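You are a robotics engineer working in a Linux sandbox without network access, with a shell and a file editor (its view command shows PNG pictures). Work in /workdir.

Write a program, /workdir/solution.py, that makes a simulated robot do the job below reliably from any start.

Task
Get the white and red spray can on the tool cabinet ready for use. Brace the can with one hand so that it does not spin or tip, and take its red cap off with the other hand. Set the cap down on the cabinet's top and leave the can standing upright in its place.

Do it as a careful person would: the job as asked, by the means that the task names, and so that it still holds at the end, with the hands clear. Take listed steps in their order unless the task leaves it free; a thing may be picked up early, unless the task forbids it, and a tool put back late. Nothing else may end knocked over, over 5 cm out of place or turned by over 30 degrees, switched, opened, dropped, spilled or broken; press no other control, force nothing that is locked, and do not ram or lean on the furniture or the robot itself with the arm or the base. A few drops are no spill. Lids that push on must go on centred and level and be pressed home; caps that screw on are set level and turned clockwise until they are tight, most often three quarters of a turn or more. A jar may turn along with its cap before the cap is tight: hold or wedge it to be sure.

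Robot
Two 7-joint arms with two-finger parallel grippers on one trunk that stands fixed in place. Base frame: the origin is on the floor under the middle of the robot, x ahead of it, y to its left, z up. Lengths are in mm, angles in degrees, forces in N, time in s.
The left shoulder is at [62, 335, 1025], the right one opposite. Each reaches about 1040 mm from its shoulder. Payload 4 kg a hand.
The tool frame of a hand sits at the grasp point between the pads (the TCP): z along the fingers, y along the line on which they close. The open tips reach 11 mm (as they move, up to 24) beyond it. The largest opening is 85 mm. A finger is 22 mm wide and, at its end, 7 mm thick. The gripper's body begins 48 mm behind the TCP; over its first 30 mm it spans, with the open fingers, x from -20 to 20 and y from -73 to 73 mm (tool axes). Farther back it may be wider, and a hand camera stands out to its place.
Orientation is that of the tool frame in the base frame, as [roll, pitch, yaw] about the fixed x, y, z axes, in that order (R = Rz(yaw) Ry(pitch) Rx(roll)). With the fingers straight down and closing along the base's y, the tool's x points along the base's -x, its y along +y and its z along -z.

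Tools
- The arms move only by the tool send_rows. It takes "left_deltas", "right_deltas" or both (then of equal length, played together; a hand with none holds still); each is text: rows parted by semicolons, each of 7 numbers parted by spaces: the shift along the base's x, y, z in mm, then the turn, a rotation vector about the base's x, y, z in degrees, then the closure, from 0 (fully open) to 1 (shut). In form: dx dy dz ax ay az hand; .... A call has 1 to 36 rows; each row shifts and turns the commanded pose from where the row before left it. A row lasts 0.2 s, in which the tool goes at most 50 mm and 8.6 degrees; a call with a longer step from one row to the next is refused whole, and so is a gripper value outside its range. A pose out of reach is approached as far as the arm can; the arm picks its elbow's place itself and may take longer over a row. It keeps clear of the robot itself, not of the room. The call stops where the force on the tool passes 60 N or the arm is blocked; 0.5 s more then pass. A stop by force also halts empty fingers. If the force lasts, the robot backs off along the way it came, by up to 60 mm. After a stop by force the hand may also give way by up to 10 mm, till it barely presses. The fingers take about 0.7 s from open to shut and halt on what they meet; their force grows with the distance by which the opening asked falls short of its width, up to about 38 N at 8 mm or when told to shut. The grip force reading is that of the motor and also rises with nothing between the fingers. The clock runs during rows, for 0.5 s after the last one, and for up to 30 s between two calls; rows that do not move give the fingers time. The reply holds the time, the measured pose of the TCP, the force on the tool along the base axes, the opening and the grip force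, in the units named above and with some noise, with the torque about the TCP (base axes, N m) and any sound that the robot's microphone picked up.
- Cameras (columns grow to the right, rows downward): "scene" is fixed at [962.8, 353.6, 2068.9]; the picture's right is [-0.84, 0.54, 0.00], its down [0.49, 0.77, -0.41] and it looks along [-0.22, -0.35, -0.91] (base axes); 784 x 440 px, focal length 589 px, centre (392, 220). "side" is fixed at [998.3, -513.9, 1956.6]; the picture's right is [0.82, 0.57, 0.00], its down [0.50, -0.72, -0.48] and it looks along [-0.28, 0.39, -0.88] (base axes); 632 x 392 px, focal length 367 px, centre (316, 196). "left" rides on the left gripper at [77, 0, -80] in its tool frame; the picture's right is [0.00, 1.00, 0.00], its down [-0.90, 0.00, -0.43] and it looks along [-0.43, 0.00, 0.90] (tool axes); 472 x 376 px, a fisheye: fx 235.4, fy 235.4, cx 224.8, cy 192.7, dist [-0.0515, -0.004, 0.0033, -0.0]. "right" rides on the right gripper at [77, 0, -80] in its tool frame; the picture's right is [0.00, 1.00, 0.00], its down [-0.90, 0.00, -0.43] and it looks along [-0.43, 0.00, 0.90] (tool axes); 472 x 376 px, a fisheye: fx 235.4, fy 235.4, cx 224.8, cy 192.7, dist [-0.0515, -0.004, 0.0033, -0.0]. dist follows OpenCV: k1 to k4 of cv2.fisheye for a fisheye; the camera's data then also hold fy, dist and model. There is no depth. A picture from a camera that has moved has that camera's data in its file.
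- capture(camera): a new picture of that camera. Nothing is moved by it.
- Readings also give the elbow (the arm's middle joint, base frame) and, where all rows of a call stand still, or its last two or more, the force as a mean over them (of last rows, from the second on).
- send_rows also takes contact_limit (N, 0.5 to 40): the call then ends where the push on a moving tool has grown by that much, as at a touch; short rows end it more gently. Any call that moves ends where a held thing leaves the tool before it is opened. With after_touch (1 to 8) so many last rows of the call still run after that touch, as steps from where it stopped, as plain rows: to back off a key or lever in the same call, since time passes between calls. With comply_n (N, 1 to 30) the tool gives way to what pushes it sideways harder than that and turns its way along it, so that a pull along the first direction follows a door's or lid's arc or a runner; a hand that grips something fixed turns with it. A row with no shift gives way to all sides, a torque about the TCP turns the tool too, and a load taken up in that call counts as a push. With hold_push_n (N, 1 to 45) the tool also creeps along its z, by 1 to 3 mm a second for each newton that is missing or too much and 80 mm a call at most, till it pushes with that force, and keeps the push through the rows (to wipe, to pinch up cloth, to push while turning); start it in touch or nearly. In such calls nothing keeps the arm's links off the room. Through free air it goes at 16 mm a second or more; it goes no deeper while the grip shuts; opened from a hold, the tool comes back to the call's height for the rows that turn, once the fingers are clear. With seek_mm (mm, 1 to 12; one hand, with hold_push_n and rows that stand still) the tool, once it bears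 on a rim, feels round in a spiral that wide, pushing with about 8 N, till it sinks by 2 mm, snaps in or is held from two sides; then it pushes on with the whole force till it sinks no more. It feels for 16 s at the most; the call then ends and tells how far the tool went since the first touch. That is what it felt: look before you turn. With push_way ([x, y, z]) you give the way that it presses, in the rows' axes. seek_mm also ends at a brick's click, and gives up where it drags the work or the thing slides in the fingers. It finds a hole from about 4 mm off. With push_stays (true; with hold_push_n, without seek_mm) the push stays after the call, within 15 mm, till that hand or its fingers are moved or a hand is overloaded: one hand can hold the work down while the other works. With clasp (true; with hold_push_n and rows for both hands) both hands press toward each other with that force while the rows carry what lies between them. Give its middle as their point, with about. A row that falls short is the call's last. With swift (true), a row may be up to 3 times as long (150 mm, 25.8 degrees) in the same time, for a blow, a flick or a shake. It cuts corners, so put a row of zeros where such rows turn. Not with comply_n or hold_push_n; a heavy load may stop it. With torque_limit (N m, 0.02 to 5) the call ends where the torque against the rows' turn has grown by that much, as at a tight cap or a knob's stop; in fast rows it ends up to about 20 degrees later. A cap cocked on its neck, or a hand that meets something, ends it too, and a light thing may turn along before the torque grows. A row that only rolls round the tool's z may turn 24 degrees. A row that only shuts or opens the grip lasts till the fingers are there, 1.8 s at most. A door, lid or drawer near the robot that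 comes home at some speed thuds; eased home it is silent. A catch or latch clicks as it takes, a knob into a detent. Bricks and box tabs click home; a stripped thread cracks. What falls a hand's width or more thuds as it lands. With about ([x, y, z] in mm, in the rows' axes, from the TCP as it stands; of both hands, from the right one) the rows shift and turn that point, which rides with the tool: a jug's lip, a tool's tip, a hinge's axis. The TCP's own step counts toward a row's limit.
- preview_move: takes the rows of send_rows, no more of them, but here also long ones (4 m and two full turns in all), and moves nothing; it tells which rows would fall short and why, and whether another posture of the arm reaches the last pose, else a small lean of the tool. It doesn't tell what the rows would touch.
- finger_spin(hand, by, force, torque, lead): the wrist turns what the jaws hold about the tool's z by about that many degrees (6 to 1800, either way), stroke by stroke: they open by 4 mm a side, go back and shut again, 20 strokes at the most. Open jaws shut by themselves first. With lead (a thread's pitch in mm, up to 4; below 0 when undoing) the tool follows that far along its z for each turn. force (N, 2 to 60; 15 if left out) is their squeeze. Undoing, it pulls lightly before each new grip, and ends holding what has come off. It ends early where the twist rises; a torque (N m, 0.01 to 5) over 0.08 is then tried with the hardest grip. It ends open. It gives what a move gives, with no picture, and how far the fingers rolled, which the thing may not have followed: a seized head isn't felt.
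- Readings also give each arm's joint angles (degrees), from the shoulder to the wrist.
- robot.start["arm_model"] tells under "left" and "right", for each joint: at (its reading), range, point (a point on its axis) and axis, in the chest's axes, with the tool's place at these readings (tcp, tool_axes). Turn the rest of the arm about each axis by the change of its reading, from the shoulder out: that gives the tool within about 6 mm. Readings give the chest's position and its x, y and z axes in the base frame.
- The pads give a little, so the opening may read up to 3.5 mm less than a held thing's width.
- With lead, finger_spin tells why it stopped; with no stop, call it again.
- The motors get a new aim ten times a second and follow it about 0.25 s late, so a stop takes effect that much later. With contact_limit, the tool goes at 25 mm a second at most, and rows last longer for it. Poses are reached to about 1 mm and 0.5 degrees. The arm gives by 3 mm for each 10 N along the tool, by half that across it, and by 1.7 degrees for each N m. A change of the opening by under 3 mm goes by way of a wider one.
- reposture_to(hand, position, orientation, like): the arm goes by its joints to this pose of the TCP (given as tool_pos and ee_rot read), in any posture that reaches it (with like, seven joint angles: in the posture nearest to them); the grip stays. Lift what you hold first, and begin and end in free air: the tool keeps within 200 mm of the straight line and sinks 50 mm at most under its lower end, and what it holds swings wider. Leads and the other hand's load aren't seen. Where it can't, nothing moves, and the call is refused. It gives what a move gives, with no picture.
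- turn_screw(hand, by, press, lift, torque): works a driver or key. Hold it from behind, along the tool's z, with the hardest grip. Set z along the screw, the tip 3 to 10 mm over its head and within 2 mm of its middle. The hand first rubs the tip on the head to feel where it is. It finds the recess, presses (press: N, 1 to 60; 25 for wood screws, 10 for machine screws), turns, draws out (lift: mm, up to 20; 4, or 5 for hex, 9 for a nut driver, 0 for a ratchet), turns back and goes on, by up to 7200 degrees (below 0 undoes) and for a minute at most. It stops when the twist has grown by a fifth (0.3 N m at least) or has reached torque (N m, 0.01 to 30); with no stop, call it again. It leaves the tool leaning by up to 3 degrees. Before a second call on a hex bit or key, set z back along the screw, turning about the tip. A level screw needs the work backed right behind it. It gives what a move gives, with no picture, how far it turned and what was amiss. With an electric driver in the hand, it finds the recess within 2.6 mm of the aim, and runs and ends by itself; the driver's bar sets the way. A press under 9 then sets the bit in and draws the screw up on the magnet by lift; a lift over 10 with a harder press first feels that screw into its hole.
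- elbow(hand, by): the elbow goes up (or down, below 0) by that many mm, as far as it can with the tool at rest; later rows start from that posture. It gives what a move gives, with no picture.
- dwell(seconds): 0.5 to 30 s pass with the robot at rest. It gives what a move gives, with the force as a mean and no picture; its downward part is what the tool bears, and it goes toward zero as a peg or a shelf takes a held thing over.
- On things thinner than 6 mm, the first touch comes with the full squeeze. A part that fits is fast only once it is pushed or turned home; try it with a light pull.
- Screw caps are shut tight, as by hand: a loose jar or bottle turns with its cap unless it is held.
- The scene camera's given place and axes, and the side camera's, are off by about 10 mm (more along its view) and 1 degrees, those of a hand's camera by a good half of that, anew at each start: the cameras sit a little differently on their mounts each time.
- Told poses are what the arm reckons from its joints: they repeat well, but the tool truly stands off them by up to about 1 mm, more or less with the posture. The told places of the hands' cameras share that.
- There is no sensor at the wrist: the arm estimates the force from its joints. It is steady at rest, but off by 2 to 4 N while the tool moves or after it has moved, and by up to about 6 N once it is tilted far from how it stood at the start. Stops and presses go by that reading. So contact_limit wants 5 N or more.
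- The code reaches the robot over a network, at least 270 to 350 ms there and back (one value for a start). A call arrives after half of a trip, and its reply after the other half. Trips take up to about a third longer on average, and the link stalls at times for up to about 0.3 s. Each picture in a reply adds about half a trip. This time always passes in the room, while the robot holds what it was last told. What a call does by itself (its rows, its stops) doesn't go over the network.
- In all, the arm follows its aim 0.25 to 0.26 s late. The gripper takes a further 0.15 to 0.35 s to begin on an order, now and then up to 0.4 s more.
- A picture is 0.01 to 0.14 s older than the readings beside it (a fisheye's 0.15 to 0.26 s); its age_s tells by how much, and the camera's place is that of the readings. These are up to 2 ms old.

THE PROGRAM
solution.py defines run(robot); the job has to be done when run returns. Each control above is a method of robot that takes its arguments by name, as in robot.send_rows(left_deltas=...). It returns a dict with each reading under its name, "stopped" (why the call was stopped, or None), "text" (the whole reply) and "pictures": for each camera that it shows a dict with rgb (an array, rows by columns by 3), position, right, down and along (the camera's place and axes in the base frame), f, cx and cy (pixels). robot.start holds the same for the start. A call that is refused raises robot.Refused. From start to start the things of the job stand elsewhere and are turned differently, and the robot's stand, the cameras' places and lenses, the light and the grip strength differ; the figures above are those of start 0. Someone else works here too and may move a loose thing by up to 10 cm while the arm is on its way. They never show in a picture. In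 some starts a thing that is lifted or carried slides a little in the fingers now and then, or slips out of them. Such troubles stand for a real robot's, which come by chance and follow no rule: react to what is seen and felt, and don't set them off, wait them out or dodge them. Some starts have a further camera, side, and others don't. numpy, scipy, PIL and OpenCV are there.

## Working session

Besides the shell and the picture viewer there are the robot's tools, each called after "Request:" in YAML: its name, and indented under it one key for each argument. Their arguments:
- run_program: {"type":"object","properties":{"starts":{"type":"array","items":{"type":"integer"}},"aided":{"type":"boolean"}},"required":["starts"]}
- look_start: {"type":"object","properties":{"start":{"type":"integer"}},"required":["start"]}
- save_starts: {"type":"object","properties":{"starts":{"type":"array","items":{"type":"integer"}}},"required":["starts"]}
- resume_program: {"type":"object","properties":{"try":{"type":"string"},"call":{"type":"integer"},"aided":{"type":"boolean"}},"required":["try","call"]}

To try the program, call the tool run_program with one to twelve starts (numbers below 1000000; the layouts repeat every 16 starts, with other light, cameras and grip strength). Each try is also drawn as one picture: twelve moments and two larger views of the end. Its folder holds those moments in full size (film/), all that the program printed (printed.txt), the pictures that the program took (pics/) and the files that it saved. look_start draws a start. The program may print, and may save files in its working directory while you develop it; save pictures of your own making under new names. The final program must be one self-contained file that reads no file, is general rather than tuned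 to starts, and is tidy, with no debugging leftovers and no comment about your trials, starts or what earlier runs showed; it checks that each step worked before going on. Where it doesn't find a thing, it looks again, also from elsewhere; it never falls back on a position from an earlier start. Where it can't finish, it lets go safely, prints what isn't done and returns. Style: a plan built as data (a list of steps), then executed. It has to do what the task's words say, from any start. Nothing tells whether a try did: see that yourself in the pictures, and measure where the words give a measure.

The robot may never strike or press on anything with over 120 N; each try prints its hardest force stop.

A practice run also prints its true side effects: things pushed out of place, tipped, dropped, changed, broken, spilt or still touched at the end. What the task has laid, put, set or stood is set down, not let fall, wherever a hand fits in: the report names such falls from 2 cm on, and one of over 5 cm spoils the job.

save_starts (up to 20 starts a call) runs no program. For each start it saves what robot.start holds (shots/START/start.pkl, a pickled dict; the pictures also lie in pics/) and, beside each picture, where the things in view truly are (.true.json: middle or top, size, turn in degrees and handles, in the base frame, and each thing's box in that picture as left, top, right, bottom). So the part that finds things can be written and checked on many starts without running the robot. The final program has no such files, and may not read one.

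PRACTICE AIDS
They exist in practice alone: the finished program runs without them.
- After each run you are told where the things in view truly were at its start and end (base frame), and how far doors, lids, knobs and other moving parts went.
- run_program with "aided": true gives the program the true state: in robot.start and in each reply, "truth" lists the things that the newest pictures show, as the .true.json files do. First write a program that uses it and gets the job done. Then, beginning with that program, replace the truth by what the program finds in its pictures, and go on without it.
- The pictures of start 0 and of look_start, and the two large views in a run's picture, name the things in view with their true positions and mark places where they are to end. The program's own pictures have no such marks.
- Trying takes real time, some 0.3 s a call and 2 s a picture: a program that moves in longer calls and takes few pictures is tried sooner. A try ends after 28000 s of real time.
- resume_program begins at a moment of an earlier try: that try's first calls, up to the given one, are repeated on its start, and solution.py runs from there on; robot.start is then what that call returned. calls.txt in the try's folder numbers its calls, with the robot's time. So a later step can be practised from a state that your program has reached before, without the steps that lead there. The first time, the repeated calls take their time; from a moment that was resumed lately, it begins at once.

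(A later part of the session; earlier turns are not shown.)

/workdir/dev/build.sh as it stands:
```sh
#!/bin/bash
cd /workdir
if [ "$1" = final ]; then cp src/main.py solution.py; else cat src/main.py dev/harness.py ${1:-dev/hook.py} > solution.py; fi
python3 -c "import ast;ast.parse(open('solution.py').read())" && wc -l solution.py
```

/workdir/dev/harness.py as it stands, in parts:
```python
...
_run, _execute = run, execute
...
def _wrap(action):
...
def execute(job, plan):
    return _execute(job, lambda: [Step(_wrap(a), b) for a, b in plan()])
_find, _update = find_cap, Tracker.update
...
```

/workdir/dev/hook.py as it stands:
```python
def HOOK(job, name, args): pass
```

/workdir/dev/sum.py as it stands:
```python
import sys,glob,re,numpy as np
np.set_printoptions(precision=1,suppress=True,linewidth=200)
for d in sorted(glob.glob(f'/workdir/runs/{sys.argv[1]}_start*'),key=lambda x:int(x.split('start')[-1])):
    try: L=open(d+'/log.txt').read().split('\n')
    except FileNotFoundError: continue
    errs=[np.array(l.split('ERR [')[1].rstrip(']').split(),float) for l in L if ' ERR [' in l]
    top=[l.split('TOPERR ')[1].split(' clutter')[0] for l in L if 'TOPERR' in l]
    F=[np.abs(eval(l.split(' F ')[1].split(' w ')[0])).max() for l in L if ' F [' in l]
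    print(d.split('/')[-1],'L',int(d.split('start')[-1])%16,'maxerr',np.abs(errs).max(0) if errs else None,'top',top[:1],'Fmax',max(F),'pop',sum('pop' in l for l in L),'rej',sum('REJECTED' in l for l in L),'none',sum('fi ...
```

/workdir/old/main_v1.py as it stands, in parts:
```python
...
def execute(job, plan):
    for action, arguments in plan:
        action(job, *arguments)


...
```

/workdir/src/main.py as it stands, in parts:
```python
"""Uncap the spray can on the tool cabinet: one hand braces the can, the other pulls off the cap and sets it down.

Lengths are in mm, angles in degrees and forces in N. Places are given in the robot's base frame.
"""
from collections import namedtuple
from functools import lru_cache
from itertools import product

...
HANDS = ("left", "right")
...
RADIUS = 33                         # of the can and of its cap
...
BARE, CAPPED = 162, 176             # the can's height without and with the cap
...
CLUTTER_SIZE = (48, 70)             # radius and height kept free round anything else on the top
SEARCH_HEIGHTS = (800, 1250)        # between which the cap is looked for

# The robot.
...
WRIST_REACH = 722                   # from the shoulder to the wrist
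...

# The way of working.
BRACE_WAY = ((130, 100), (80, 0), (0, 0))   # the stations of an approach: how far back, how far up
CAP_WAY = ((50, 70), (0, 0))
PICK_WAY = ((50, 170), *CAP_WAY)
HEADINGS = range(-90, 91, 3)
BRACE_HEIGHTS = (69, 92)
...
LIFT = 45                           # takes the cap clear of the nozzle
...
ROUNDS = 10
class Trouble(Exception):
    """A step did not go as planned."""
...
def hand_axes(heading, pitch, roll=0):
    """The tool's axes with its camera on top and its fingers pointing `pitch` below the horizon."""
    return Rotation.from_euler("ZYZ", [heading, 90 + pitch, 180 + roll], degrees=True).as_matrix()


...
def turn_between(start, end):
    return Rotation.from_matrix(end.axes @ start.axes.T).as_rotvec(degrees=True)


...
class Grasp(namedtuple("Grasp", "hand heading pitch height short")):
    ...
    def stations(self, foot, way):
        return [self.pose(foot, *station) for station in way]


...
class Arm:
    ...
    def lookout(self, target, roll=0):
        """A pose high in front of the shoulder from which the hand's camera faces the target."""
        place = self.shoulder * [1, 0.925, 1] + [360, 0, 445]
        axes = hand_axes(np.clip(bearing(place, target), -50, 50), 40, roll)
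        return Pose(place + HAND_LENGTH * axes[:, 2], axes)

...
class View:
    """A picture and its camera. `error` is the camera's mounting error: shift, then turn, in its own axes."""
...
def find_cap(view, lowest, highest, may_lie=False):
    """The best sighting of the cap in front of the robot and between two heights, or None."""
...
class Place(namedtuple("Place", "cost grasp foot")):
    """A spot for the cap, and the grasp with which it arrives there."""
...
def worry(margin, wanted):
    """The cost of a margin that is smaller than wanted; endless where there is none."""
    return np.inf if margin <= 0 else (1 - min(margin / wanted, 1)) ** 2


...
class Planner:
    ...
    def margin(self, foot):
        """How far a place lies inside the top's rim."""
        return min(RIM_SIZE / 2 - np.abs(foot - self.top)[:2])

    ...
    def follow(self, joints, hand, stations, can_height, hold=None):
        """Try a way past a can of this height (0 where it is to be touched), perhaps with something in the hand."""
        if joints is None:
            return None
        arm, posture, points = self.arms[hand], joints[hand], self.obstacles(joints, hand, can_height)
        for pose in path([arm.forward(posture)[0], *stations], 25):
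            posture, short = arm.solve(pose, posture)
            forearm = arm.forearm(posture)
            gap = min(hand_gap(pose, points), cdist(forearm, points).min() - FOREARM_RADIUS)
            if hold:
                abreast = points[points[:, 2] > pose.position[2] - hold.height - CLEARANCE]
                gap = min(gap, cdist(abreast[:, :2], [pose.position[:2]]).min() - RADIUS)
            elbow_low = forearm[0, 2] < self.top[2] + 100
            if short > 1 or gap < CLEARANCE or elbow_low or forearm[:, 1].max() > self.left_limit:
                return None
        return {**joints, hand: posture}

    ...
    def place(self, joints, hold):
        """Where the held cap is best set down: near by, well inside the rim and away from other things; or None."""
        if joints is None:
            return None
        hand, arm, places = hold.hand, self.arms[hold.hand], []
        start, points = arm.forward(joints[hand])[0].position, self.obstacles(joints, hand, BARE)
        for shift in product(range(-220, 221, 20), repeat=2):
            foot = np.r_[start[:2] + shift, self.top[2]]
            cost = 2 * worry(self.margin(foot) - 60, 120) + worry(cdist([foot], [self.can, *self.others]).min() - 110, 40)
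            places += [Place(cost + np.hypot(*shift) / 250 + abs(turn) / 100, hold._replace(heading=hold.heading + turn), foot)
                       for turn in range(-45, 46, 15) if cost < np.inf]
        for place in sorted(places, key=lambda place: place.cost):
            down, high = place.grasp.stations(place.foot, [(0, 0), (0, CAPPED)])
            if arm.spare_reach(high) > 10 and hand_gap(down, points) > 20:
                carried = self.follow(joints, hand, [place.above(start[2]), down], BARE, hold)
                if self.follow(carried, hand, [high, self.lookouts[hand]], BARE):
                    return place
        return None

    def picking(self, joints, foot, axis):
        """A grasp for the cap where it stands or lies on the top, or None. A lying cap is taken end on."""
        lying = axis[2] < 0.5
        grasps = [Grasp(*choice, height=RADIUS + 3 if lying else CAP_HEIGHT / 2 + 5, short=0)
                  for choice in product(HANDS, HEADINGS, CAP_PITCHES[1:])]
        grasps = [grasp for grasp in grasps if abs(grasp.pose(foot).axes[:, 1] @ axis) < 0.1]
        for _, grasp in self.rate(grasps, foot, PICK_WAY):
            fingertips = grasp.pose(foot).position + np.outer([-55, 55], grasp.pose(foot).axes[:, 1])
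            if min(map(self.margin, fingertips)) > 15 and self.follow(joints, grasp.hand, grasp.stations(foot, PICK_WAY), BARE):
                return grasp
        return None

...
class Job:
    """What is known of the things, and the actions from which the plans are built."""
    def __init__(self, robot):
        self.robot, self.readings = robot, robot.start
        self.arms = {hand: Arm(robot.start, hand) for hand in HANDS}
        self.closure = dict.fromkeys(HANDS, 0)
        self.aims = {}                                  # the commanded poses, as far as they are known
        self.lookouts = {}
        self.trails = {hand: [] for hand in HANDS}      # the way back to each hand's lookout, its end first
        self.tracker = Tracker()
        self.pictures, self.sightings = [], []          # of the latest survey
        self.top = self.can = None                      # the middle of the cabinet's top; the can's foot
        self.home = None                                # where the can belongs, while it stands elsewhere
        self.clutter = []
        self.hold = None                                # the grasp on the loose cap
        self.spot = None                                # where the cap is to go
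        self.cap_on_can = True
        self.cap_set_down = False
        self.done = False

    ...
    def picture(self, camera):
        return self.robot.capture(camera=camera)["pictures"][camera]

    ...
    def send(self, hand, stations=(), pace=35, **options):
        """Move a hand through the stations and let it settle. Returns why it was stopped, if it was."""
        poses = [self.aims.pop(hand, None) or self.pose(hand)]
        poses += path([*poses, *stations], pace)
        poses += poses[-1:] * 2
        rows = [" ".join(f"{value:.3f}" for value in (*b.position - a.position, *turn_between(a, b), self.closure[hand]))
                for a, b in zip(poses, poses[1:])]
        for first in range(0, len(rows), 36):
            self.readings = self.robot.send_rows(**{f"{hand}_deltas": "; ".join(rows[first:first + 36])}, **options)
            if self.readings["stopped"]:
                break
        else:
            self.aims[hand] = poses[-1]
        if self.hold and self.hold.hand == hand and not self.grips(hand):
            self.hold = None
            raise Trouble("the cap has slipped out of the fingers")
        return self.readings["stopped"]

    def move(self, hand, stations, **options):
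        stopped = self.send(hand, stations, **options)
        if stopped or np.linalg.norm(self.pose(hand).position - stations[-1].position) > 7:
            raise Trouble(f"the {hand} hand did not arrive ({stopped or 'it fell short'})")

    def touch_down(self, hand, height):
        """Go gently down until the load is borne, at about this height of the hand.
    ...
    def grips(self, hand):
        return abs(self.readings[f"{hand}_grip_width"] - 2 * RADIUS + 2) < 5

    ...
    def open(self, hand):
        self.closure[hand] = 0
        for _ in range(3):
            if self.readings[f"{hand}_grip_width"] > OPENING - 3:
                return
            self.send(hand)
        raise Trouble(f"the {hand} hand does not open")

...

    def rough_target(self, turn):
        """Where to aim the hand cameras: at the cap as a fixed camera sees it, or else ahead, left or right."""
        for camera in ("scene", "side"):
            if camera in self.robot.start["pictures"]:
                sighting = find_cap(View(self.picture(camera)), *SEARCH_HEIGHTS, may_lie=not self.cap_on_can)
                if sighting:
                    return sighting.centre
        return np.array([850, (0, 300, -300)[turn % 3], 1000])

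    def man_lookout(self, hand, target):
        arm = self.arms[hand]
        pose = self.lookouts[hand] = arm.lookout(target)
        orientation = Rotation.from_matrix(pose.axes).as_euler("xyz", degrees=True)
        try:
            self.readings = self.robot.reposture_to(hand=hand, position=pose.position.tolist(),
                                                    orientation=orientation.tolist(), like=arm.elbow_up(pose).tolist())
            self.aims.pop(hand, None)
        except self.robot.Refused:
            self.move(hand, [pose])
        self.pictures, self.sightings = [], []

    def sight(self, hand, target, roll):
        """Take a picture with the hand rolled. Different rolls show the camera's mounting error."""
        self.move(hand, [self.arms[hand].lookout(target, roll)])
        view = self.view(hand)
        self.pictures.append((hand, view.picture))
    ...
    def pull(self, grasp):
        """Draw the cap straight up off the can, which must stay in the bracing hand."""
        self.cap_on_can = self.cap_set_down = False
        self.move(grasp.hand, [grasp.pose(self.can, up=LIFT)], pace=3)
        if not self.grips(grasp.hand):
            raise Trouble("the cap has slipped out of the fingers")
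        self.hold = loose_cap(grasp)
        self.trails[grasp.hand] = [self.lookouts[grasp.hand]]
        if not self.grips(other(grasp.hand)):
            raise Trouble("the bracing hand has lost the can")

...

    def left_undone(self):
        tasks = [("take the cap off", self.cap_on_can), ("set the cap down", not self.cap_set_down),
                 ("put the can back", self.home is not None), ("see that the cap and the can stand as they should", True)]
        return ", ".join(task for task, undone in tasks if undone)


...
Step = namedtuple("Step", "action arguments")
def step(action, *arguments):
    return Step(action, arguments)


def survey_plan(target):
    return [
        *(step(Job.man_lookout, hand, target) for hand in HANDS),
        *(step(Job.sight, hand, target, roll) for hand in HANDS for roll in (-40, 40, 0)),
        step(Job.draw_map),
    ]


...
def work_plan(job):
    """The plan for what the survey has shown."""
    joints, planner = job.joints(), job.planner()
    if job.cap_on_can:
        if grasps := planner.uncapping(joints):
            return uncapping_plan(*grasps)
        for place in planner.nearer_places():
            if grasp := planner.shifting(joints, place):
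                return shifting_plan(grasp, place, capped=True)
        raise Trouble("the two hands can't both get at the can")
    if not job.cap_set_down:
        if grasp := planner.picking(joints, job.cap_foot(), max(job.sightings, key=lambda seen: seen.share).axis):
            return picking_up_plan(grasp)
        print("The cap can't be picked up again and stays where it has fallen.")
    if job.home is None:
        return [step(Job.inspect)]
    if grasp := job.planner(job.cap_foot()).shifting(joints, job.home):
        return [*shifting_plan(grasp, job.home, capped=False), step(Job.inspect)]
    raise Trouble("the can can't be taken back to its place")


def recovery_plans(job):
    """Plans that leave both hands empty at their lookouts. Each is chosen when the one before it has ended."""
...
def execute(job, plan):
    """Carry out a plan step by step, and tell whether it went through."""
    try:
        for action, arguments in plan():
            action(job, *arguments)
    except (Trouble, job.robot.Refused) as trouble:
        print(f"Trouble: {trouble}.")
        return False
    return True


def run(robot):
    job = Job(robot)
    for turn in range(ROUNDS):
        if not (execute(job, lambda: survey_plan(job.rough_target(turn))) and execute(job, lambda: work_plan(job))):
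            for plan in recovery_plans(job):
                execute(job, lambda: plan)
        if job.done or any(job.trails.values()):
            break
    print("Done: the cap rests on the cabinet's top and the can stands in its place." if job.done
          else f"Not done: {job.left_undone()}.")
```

```bash
cd /workdir && cp src/main.py old/main_v2.py && python3 - <<'E'
s=open('src/main.py').read()
def rep(a,b):
    global s
    assert s.count(a)==1,(s.count(a),a)
    s=s.replace(a,b)
rep('''"""Uncap the spray can on the tool cabinet: one hand braces the can, the other pulls off the cap and sets it down.

Lengths''','''"""Uncap the spray can on the tool cabinet: one hand braces the can, the other pulls off the cap and sets it down.

The program works in rounds. Each round surveys the cabinet with the hand cameras, builds a plan (a list of steps)
for what is left to do, and executes it. If a step fails its check, the hands let go and the next round begins.

Lengths''')
rep('''            cost = 2 * worry(self.margin(foot) - 60, 120) + worry(cdist([foot], [self.can, *self.others]).min() - 110, 40)
            places += [Place(cost + np.hypot(*shift) / 250 + abs(turn) / 100, hold._replace(heading=hold.heading + turn), foot)
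                       for turn in range(-45, 46, 15) if cost < np.inf]
''','''            room = cdist([foot], [self.can, *self.others]).min()
            cost = 2 * worry(self.margin(foot) - 60, 120) + worry(room - 110, 40) + np.hypot(*shift) / 250
            places += [Place(cost + abs(turn) / 100, hold._replace(heading=hold.heading + turn), foot)
                       for turn in range(-45, 46, 15) if cost < np.inf]
''')
rep('''            fingertips = grasp.pose(foot).position + np.outer([-55, 55], grasp.pose(foot).axes[:, 1])
            if min(map(self.margin, fingertips)) > 15 and self.follow(joints, grasp.hand, grasp.stations(foot, PICK_WAY), BARE):
                return grasp
''','''            stations = grasp.stations(foot, PICK_WAY)
            fingers = stations[-1].position + np.outer([-55, 55], stations[-1].axes[:, 1])
            if min(map(self.margin, fingers)) > 15 and self.follow(joints, grasp.hand, stations, BARE):
                return grasp
''')
rep('''        rows = [" ".join(f"{value:.3f}" for value in (*b.position - a.position, *turn_between(a, b), self.closure[hand]))
                for a, b in zip(poses, poses[1:])]
''','''        rows = [(*b.position - a.position, *turn_between(a, b), self.closure[hand]) for a, b in zip(poses, poses[1:])]
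        rows = [" ".join(f"{value:.3f}" for value in row) for row in rows]
''')
# survey target kept in the job
rep('''        self.pictures, self.sightings = [], []          # of the latest survey
''','''        self.target = None                              # where the hand cameras are aimed
        self.pictures, self.sightings = [], []          # of the latest survey
''')
rep('''    def rough_target(self, turn):
        """Where to aim the hand cameras: at the cap as a fixed camera sees it, or else ahead, left or right."""
        for camera in ("scene", "side"):
            if camera in self.robot.start["pictures"]:
                sighting = find_cap(View(self.picture(camera)), *SEARCH_HEIGHTS, may_lie=not self.cap_on_can)
                if sighting:
                    return sighting.centre
        return np.array([850, (0, 300, -300)[turn % 3], 1000])

    def man_lookout(self, hand, target):
        arm = self.arms[hand]
        pose = self.lookouts[hand] = arm.lookout(target)
''','''    def begin_survey(self, search_heading):
        """Choose where to aim the hand cameras: at the cap if a fixed camera sees it, or else along the heading."""
        self.pictures, self.sightings = [], []
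        self.target = WRIST_REACH * hand_axes(search_heading, 0)[:, 2]
        for camera in ("scene", "side"):
            if camera in self.robot.start["pictures"]:
                sighting = find_cap(View(self.picture(camera)), *SEARCH_HEIGHTS, may_lie=not self.cap_on_can)
                if sighting:
                    self.target = sighting.centre
                    return

    def go_to_lookout(self, hand):
        arm = self.arms[hand]
        pose = self.lookouts[hand] = arm.lookout(self.target)
''')
rep("self.target = WRIST_REACH * hand_axes(search_heading, 0)[:, 2]","self.target = SEARCH_DISTANCE * hand_axes(search_heading, 0)[:, 2]")
rep('''SEARCH_HEIGHTS = (800, 1250)        # between which the cap is looked for
''','')
rep('''# The way of working.
''','''# The way of working.
SEARCH_HEIGHTS = (800, 1250)        # between which the cap is looked for
SEARCH_HEADINGS = (0, 20, -20)      # along which the hands look in turn while no fixed camera sees the cap
SEARCH_DISTANCE = 900
''')
rep('''            self.move(hand, [pose])
        self.pictures, self.sightings = [], []

    def sight(self, hand, target, roll):
        """Take a picture with the hand rolled. Different rolls show the camera's mounting error."""
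        self.move(hand, [self.arms[hand].lookout(target, roll)])
''','''            self.move(hand, [pose])

    def sight(self, hand, roll):
        """Take a picture with the hand rolled. Different rolls show the camera's mounting error."""
        self.move(hand, [self.arms[hand].lookout(self.target, roll)])
''')
rep('''def survey_plan(target):
    return [
        *(step(Job.man_lookout, hand, target) for hand in HANDS),
        *(step(Job.sight, hand, target, roll) for hand in HANDS for roll in (-40, 40, 0)),
''','''def survey_plan(search_heading):
    return [
        step(Job.begin_survey, search_heading),
        *(step(Job.go_to_lookout, hand) for hand in HANDS),
        *(step(Job.sight, hand, roll) for hand in HANDS for roll in (-40, 40, 0)),
''')
rep('''        raise Trouble("the two hands can't both get at the can")
''','''        return [step(Job.report, "the two hands can't both get at the can")]
''')
rep('''    raise Trouble("the can can't be taken back to its place")
''','''    return [step(Job.report, "the can can't be taken back to its place")]
''')
rep('''    def left_undone(self):
''','''    def report(self, obstacle):
        raise Trouble(obstacle)

    def left_undone(self):
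''')
rep('''        tasks = [("take the cap off", self.cap_on_can), ("set the cap down", not self.cap_set_down),
                 ("put the can back", self.home is not None), ("see that the cap and the can stand as they should", True)]
        return ", ".join(task for task, undone in tasks if undone)
''','''        tasks = {
            "take the cap off": self.cap_on_can,
            "set the cap down": not self.cap_set_down,
            "put the can back": self.home is not None,
            "see that the cap and the can stand as they should": True,
        }
        return ", ".join(task for task, undone in tasks.items() if undone)
''')
rep("for action, arguments in plan():","for action, arguments in plan:")
old=s[s.index("def run(robot):"):]
rep(old,'''def run(robot):
    job = Job(robot)
    for search_heading in islice(cycle(SEARCH_HEADINGS), ROUNDS):
        if not (execute(job, survey_plan(search_heading)) and execute(job, work_plan(job))):
            for plan in recovery_plans(job):
                execute(job, plan)
        hand_stuck = any(job.trails.values())
        if job.done or hand_stuck:
            break
    if job.done:
        print("Done: the cap rests on the cabinet's top and the can stands in its place.")
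    else:
        print(f"Not done: {job.left_undone()}.")
''')
rep("from itertools import product","from itertools import cycle, islice, product")
# pull check
rep('''        """Draw the cap straight up off the can, which must stay in the bracing hand."""
        self.cap_on_can = self.cap_set_down = False
        self.move(grasp.hand, [grasp.pose(self.can, up=LIFT)], pace=3)
        if not self.grips(grasp.hand):
            raise Trouble("the cap has slipped out of the fingers")
''','''        """Draw the cap straight up off the can, which must stay in the bracing hand. A tight cap comes with a pop."""
        tight, self.cap_tight = self.cap_tight, False
        self.cap_on_can = self.cap_set_down = False
        self.move(grasp.hand, [grasp.pose(self.can, up=LIFT)], pace=3)
        if not self.grips(grasp.hand):
            raise Trouble("the cap has slipped out of the fingers")
        if tight and "pop" not in self.readings["text"]:
            self.touch_down(grasp.hand, grasp.pose(self.can).position[2])
            raise Trouble("the cap was not heard to come off")
''')
rep('''        self.cap_on_can = True
        self.cap_set_down = False
''','''        self.cap_on_can = self.cap_tight = True
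        self.cap_set_down = False
''')
open('src/main.py','w').write(s)
h=open('dev/harness.py').read()
h=h.replace("return _execute(job, lambda: [Step(_wrap(a), b) for a, b in plan()])","return _execute(job, [Step(_wrap(a), b) for a, b in plan])")
open('dev/harness.py','w').write(h)
E
awk 'length>120{print FILENAME": "FNR": "length}' src/main.py; python3 -m pyflakes src/main.py 2>&1 | head; grep -h "heard" runs/01[0-3]*/log.txt | grep -o "heard: [a-z ,]*" | sort | uniq -c
```

```text
python3.13: No module named pyflakes
     27 heard: pop
      3 heard: thud
```

```bash
cd /workdir && python3 - <<'E'
s=open('src/main.py').read()
a="gap = min(gap, cdist(abreast[:, :2], [pose.position[:2]]).min() - RADIUS)"
assert a in s
s=s.replace(a,"gap = min(gap, cdist(abreast[:, :2], [pose.position[:2]]).min(initial=np.inf) - RADIUS)")
open('src/main.py','w').write(s)
E
dev/build.sh
```

```text
1024 solution.py
```

Request:
run_program:
  starts: [53,54,55,56,57,58,59,60,61,62,69]
  aided: true

```text
start 53: the program ran to its end; ended at 93 s after 40 calls; force stops 0; side effects: none; picture: runs/014_start53/film.png
truly, at the start (base frame, mm): penetrating oil can middle [934.0, 157.0, 1041.0], turned 163.0 degrees; tool cabinet top top [867.0, 70.0, 960.0], turned -90.0 degrees
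truly, at the end (base frame, mm): penetrating oil can middle [934.0, 157.0, 1041.0], turned 164.0 degrees; tool cabinet top top [867.0, 70.0, 960.0], turned -90.0 degrees; lid middle [812.0, 79.0, 983.0], turned 164.0 degrees; top tool cabinet drawer middle [768.0, 70.0, 872.0], slid to 0.0 (shut 0.0, open 375.0)
truly, parts that move: top tool cabinet drawer slides from 0 (shut) to 375 (open) mm: 0 at the start, 0 to 0 on the way, 0 at the end; second tool cabinet drawer slides from 0 (shut) to 375 (open) mm: 0 at the start, 0 to 0 on the way, 0 at the end; third tool cabinet drawer slides from 0 (shut) to 375 (open) mm: 0 at the start, 0 to 0 on the way, 0 at the end; fourth tool cabinet drawer slides from 0 (shut) to 375 (open) mm: 0 at the start, 0 to 0 on the way, 0 at the end
Done: the cap rests on the cabinet's top and the can stands in its place.
notes []

start 54: the program ran to its end; ended at 97 s after 41 calls; force stops 0; side effects: none; picture: runs/014_start54/film.png
truly, at the start (base frame, mm): penetrating oil can middle [811.0, -113.0, 1041.0], turned -10.0 degrees; tool cabinet top top [967.0, 20.0, 960.0], turned -90.0 degrees
truly, at the end (base frame, mm): penetrating oil can middle [811.0, -113.0, 1041.0], turned -10.0 degrees; tool cabinet top top [967.0, 20.0, 960.0], turned -90.0 degrees; lid middle [855.0, 63.0, 983.0], turned -25.0 degrees
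truly, parts that move: top tool cabinet drawer slides from 0 (shut) to 375 (open) mm: 0 at the start, 0 to 0 on the way, 0 at the end; second tool cabinet drawer slides from 0 (shut) to 375 (open) mm: 0 at the start, 0 to 0 on the way, 0 at the end; third tool cabinet drawer slides from 0 (shut) to 375 (open) mm: 0 at the start, 0 to 0 on the way, 0 at the end
Done: the cap rests on the cabinet's top and the can stands in its place.
notes []

start 55: the program ran to its end; ended at 140 s after 65 calls; force stops 0; side effects: none; picture: runs/014_start55/film.png
truly, at the start (base frame, mm): penetrating oil can middle [688.0, 216.0, 1041.0], turned 162.0 degrees; tool cabinet top top [867.0, 20.0, 960.0], turned -90.0 degrees; lid middle [688.0, 216.0, 1113.0], turned 162.0 degrees
truly, at the end (base frame, mm): penetrating oil can middle [687.0, 216.0, 1041.0], turned 163.0 degrees; tool cabinet top top [867.0, 20.0, 960.0], turned -90.0 degrees; lid middle [868.0, 236.0, 983.0], turned 153.0 degrees
truly, parts that move: top tool cabinet drawer slides from 0 (shut) to 375 (open) mm: 0 at the start, 0 to 0 on the way, 0 at the end; second tool cabinet drawer slides from 0 (shut) to 375 (open) mm: 0 at the start, 0 to 0 on the way, 0 at the end; third tool cabinet drawer slides from 0 (shut) to 375 (open) mm: 0 at the start, 0 to 0 on the way, 0 at the end
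Trouble: the cap has slipped out of the fingers.
Done: the cap rests on the cabinet's top and the can stands in its place.
notes []

start 56: the program ran to its end; ended at 147 s after 65 calls; force stops 0; side effects: none; picture: runs/014_start56/film.png
truly, at the start (base frame, mm): penetrating oil can middle [812.0, 52.0, 1041.0], turned 101.0 degrees; tool cabinet top top [917.0, 20.0, 960.0], turned -90.0 degrees
truly, at the end (base frame, mm): penetrating oil can middle [812.0, 52.0, 1041.0], turned 101.0 degrees; tool cabinet top top [917.0, 20.0, 960.0], turned -90.0 degrees; lid middle [949.0, 180.0, 993.0], turned 91.0 degrees
truly, parts that move: top tool cabinet drawer slides from 0 (shut) to 375 (open) mm: 0 at the start, 0 to 0 on the way, 0 at the end; second tool cabinet drawer slides from 0 (shut) to 375 (open) mm: 0 at the start, 0 to 0 on the way, 0 at the end; third tool cabinet drawer slides from 0 (shut) to 375 (open) mm: 0 at the start, 0 to 0 on the way, 0 at the end
Trouble: the cap has slipped out of the fingers.
Done: the cap rests on the cabinet's top and the can stands in its place.
notes []

start 57: the program ran to its end; ended at 97 s after 41 calls; force stops 0; side effects: none; picture: runs/014_start57/film.png
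truly, at the start (base frame, mm): penetrating oil can middle [751.0, -160.0, 1041.0], turned -45.0 degrees; tool cabinet top top [917.0, 70.0, 960.0], turned -90.0 degrees
truly, at the end (base frame, mm): penetrating oil can middle [752.0, -160.0, 1041.0], turned -45.0 degrees; tool cabinet top top [917.0, 70.0, 960.0], turned -90.0 degrees; lid middle [853.0, -1.0, 983.0], turned -60.0 degrees; tape measure middle [958.0, -150.0, 993.0], turned -90.0 degrees
truly, parts that move: top tool cabinet drawer slides from 0 (shut) to 375 (open) mm: 0 at the start, 0 to 0 on the way, 0 at the end; second tool cabinet drawer slides from 0 (shut) to 375 (open) mm: 0 at the start, 0 to 0 on the way, 0 at the end; third tool cabinet drawer slides from 0 (shut) to 375 (open) mm: 0 at the start, 0 to 0 on the way, 0 at the end; fourth tool cabinet drawer slides from 0 (shut) to 375 (open) mm: 0 at the start, 0 to 0 on the way, 0 at the end
Done: the cap rests on the cabinet's top and the can stands in its place.
notes []

start 58: the program ran to its end; ended at 102 s after 41 calls; force stops 0; side effects: none; picture: runs/014_start58/film.png
truly, at the start (base frame, mm): penetrating oil can middle [805.0, 280.0, 1041.0], turned 87.0 degrees; tool cabinet top top [867.0, 20.0, 960.0], turned -90.0 degrees
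truly, at the end (base frame, mm): penetrating oil can middle [805.0, 280.0, 1041.0], turned 86.0 degrees; tool cabinet top top [867.0, 20.0, 960.0], turned -90.0 degrees; lid middle [825.0, 140.0, 983.0], turned 86.0 degrees
truly, parts that move: top tool cabinet drawer slides from 0 (shut) to 375 (open) mm: 0 at the start, 0 to 0 on the way, 0 at the end; second tool cabinet drawer slides from 0 (shut) to 375 (open) mm: 0 at the start, 0 to 0 on the way, 0 at the end; third tool cabinet drawer slides from 0 (shut) to 375 (open) mm: 0 at the start, 0 to 0 on the way, 0 at the end; fourth tool cabinet drawer slides from 0 (shut) to 375 (open) mm: 0 at the start, 0 to 0 on the way, 0 at the end
Done: the cap rests on the cabinet's top and the can stands in its place.
notes []

start 59: the program ran to its end; ended at 96 s after 40 calls; force stops 0; side effects: none; picture: runs/014_start59/film.png
truly, at the start (base frame, mm): penetrating oil can middle [864.0, -214.0, 1041.0], turned -10.0 degrees; tool cabinet top top [967.0, 20.0, 960.0], turned -90.0 degrees
truly, at the end (base frame, mm): penetrating oil can middle [866.0, -213.0, 1041.0], turned -9.0 degrees; tool cabinet top top [967.0, 20.0, 960.0], turned -90.0 degrees; lid middle [903.0, -53.0, 983.0], turned -24.0 degrees
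truly, parts that move: top tool cabinet drawer slides from 0 (shut) to 375 (open) mm: 0 at the start, 0 to 0 on the way, 0 at the end; second tool cabinet drawer slides from 0 (shut) to 375 (open) mm: 0 at the start, 0 to 0 on the way, 0 at the end; third tool cabinet drawer slides from 0 (shut) to 375 (open) mm: 0 at the start, 0 to 0 on the way, 0 at the end; shelf light switch turns from -9 (shut) to 9 (open) degrees: 9 at the start, 9 to 9 on the way, 9 at the end
Done: the cap rests on the cabinet's top and the can stands in its place.
notes []

start 60: the program ran to its end; ended at 92 s after 41 calls; force stops 0; side effects: none; picture: runs/014_start60/film.png
truly, at the start (base frame, mm): penetrating oil can middle [754.0, -14.0, 1041.0], turned -151.0 degrees; tool cabinet top top [917.0, 20.0, 960.0], turned -90.0 degrees; lid middle [754.0, -14.0, 1113.0], turned -151.0 degrees
truly, at the end (base frame, mm): penetrating oil can middle [753.0, -13.0, 1041.0], turned -150.0 degrees; tool cabinet top top [917.0, 20.0, 960.0], turned -90.0 degrees; lid middle [835.0, 108.0, 983.0], turned -150.0 degrees
truly, parts that move: top tool cabinet drawer slides from 0 (shut) to 375 (open) mm: 0 at the start, 0 to 0 on the way, 0 at the end; second tool cabinet drawer slides from 0 (shut) to 375 (open) mm: 0 at the start, 0 to 0 on the way, 0 at the end; third tool cabinet drawer slides from 0 (shut) to 375 (open) mm: 0 at the start, 0 to 0 on the way, 0 at the end; fourth tool cabinet drawer slides from 0 (shut) to 375 (open) mm: 0 at the start, 0 to 0 on the way, 0 at the end
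Done: the cap rests on the cabinet's top and the can stands in its place.
notes ['rej']

start 61: the program ran to its end; ended at 91 s after 40 calls; force stops 0; side effects: none; picture: runs/014_start61/film.png
truly, at the start (base frame, mm): penetrating oil can middle [766.0, -38.0, 1041.0], turned 77.0 degrees; tool cabinet top top [867.0, 20.0, 960.0], turned -90.0 degrees; lid middle [766.0, -38.0, 1113.0], turned 77.0 degrees
truly, at the end (base frame, mm): penetrating oil can middle [766.0, -38.0, 1041.0], turned 77.0 degrees; tool cabinet top top [867.0, 20.0, 960.0], turned -90.0 degrees; lid middle [785.0, -175.0, 983.0], turned 77.0 degrees; tape measure middle [934.0, -200.0, 993.0], turned -90.0 degrees
truly, parts that move: top tool cabinet drawer slides from 0 (shut) to 375 (open) mm: 0 at the start, 0 to 0 on the way, 0 at the end; second tool cabinet drawer slides from 0 (shut) to 375 (open) mm: 0 at the start, 0 to 0 on the way, 0 at the end; third tool cabinet drawer slides from 0 (shut) to 375 (open) mm: 0 at the start, 0 to 0 on the way, 0 at the end; shelf light switch turns from -9 (shut) to 9 (open) degrees: 9 at the start, 9 to 9 on the way, 9 at the end; fourth tool cabinet drawer slides from 0 (shut) to 375 (open) mm: 0 at the start, 0 to 0 on the way, 0 at the end
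Done: the cap rests on the cabinet's top and the can stands in its place.
notes []

start 62: the program ran to its end; ended at 94 s after 40 calls; force stops 0; side effects: none; picture: runs/014_start62/film.png
truly, at the start (base frame, mm): penetrating oil can middle [799.0, 21.0, 1041.0], turned -12.0 degrees; tool cabinet top top [867.0, 20.0, 960.0], turned -90.0 degrees
truly, at the end (base frame, mm): penetrating oil can middle [799.0, 21.0, 1041.0], turned -12.0 degrees; tool cabinet top top [867.0, 20.0, 960.0], turned -90.0 degrees; lid middle [858.0, 157.0, 983.0], turned -12.0 degrees
truly, parts that move: top tool cabinet drawer slides from 0 (shut) to 375 (open) mm: 0 at the start, 0 to 0 on the way, 0 at the end; second tool cabinet drawer slides from 0 (shut) to 375 (open) mm: 0 at the start, 0 to 0 on the way, 0 at the end; third tool cabinet drawer slides from 0 (shut) to 375 (open) mm: 0 at the start, 0 to 0 on the way, 0 at the end; fourth tool cabinet drawer slides from 0 (shut) to 375 (open) mm: 0 at the start, 0 to 0 on the way, 0 at the end
Done: the cap rests on the cabinet's top and the can stands in its place.
notes []

start 69: the program ran to its end; ended at 97 s after 40 calls; force stops 0; side effects: none; picture: runs/014_start69/film.png
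truly, at the start (base frame, mm): penetrating oil can middle [934.0, 157.0, 1041.0], turned 163.0 degrees; tool cabinet top top [867.0, 70.0, 960.0], turned -90.0 degrees
truly, at the end (base frame, mm): penetrating oil can middle [935.0, 155.0, 1041.0], turned 163.0 degrees; tool cabinet top top [867.0, 70.0, 960.0], turned -90.0 degrees; lid middle [815.0, 73.0, 983.0], turned 163.0 degrees; top tool cabinet drawer middle [768.0, 70.0, 872.0], slid to 0.0 (shut 0.0, open 375.0)
truly, parts that move: top tool cabinet drawer slides from 0 (shut) to 375 (open) mm: 0 at the start, 0 to 0 on the way, 0 at the end; second tool cabinet drawer slides from 0 (shut) to 375 (open) mm: 0 at the start, 0 to 0 on the way, 0 at the end; third tool cabinet drawer slides from 0 (shut) to 375 (open) mm: 0 at the start, 0 to 0 on the way, 0 at the end
Done: the cap rests on the cabinet's top and the can stands in its place.
notes []
```

```bash
cd /workdir && python3 dev/sum.py 014 | cut -c1-150; f(){ sed 's/ q \[.*el \[[^]]*\]//; s/Sighting(centre=array//; s/np.float64//g' | cut -c1-200; }; for s in 55 56; do echo == $s; sed -n '/^pull/,/^begin_survey/p' runs/014_start$s/log.txt | f | head -22; done; echo; grep -B4 -A4 REJ runs/014_start60/log.txt | f
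```

```text
014_start53 L 5 maxerr [0.6 1.6 0.8] top ['[-5.  -0.1 -0.2]'] Fmax 2.5 pop 1 rej 0 none 0 [] []
014_start54 L 6 maxerr [0.9 1.9 1.3] top ['[-8.9 -0.6  1.3]'] Fmax 3.1 pop 1 rej 0 none 1 [] []
014_start55 L 7 maxerr [4.6 2.  2.2] top ['[-7.6 -3.7  2.2]'] Fmax 4.4 pop 1 rej 0 none 1 ['TROUBLE the cap has slipped out of the fingers'] [" w 55.3
014_start56 L 8 maxerr [2.6 1.1 1.3] top ['[-4.2 -4.1 -0.1]'] Fmax 6.4 pop 1 rej 0 none 1 ['TROUBLE the cap has slipped out of the fingers'] [" w 55.1
014_start57 L 9 maxerr [1.  1.4 0.6] top ['[-2.   1.2 -0.3]'] Fmax 5.2 pop 1 rej 0 none 1 [] []
014_start58 L 10 maxerr [1.4 1.8 2.1] top ['[-7.4 -5.8  2.1]'] Fmax 3.3 pop 1 rej 0 none 0 [] []
014_start59 L 11 maxerr [4.1 0.7 3.1] top ['[-2.9  2.7 -3.1]'] Fmax 3.7 pop 1 rej 0 none 1 [] []
014_start60 L 12 maxerr [0.6 0.7 0.9] top ['[-7.6  1.5 -0.7]'] Fmax 2.5 pop 1 rej 1 none 0 [] []
014_start61 L 13 maxerr [0.7 0.6 0.5] top ['[-5.7 -6.4  0.5]'] Fmax 6.8 pop 1 rej 0 none 0 [] []
014_start62 L 14 maxerr [2.1 0.8 0.8] top ['[-4.1 -2.8 -0.2]'] Fmax 3.4 pop 1 rej 0 none 0 [] []
014_start69 L 5 maxerr [1.4 1.3 1.2] top ['[-10.1 -10.3  -0.8]'] Fmax 5.1 pop 1 rej 0 none 0 [] []
== 55
pull Grasp(hand='left', heading=-24, pitch=35, height=158, short=0)
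   #27 send_rows left t=61.6 [ 685.8  214.6 1161.3] F [0.2, 1.1, -2.5] w 64.8 27.9  ['heard: pop']
      TRUTH pene [ 687.  216. 1041.] tilt 0 yaw 163.0
      TRUTH lid [ 686.  214. 1157.] tilt 0 yaw 165.0
check_hold left
   #28 capture left
      TRUTH lid [ 686.  215. 1157.] tilt 0 yaw 165.0
      find_cap None
   hold Grasp(hand='left', heading=-24, pitch=35, height=28.0, short=0)
carry left
   #29 send_rows left t=65.6 [ 905.3  234.1 1160.9] F [0.7, 1.9, -2.9] w 64.8 27.8  
      TRUTH lid [ 905.  234. 1156.] tilt 0 yaw 165.0
lower left
   #30 send_rows left t=68.0 [ 905.6  234.3 1060.8] F [-0.1, 2.1, -0.9] w 55.3 0.1  ['heard: thud']
      TRUTH lid [909. 239. 983.] tilt 0 yaw 168.0
TROUBLE the cap has slipped out of the fingers
open left
   #31 send_rows left t=69.8 [ 905.6  234.3 1060.7] F [-0.4, 1.9, -1.0] w 85.0 0.1  
withdraw left
   #32 send_rows left t=72.6 [ 904.9  233.9 1166. ] F [0.6, 1.4, -0.7] w 85.0 0.0  
   #33 send_rows left t=75.4 [ 657.2  257.6 1270.5] F [-0.6, 1.0, -2.3] w 85.0 0.0  
open right
== 56
pull Grasp(hand='left', heading=-48, pitch=35, height=158, short=0)
   #27 send_rows left t=64.1 [ 811.8   51.3 1161.6] F [-2.9, 0.6, -2.5] w 64.8 32.1  ['heard: pop']
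      TRUTH pene [ 812.   52. 1041.] tilt 0 yaw 101.0
      TRUTH lid [ 813.   51. 1157.] tilt 0 yaw 101.0
check_hold left
   #28 capture left
      find_cap ([ 811. ,   49.3, 1154. ]), axis=array([0., 0., 1.]), share=(0.7422680412371134))
   hold Grasp(hand='left', heading=-48, pitch=35, height=28.0, short=0)
carry left
   #29 send_rows left t=67.7 [ 892.4  172.2 1161.7] F [-1.6, 1.7, -3.7] w 55.1 0.1  ['heard: thud']
      TRUTH lid [937. 217. 999.] tilt 67 yaw 102.0
TROUBLE the cap has slipped out of the fingers
open left
   #30 send_rows left t=69.4 [ 892.4  172.1 1161.5] F [-1.5, 1.6, -3.1] w 85.3 0.1  
      TRUTH lid [925. 239. 993.] tilt 90 yaw 95.0
withdraw left
   #31 send_rows left t=72.7 [ 812.6   51.8 1163.5] F [-1.2, 1.9, -1.5] w 85.3 0.1  
   #32 send_rows left t=75.6 [ 619.4  177.5 1269.3] F [-0.4, 2.9, -2.7] w 85.3 0.1  
open right
   #33 send_rows right t=77.3 [ 809.7   48.6 1050.4] F [-5.0, 1.2, 2.7] w 85.3 0.0  
withdraw right
   #34 send_rows right t=79.8 [ 765.9  -18.9 1049.5] F [-4.0, 1.2, 1.9] w 85.3 0.0  

   #18 send_rows right t=40.6 [ 701.   -79.4 1051.7] F [-0.4, -0.2, 0.8] w 85.0 0.2  
watch right
   #19 capture right
      find_cap ([ 666.3, -163.2, 1112.2]), axis=array([0., 0., 1.]), share=(1.0))
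      REJECTED
   #20 capture left
      find_cap ([ 754.3,  -15.3, 1111. ]), axis=array([0., 0., 1.]), share=(0.9722222222222222))
   est [ 753.6  -14.5 1112.2] doubt 1.0 ERR [-0.4 -0.5 -0.8]
reach Grasp(hand='right', heading=51, pitch=1, height=92, short=4) (0, 0)
```

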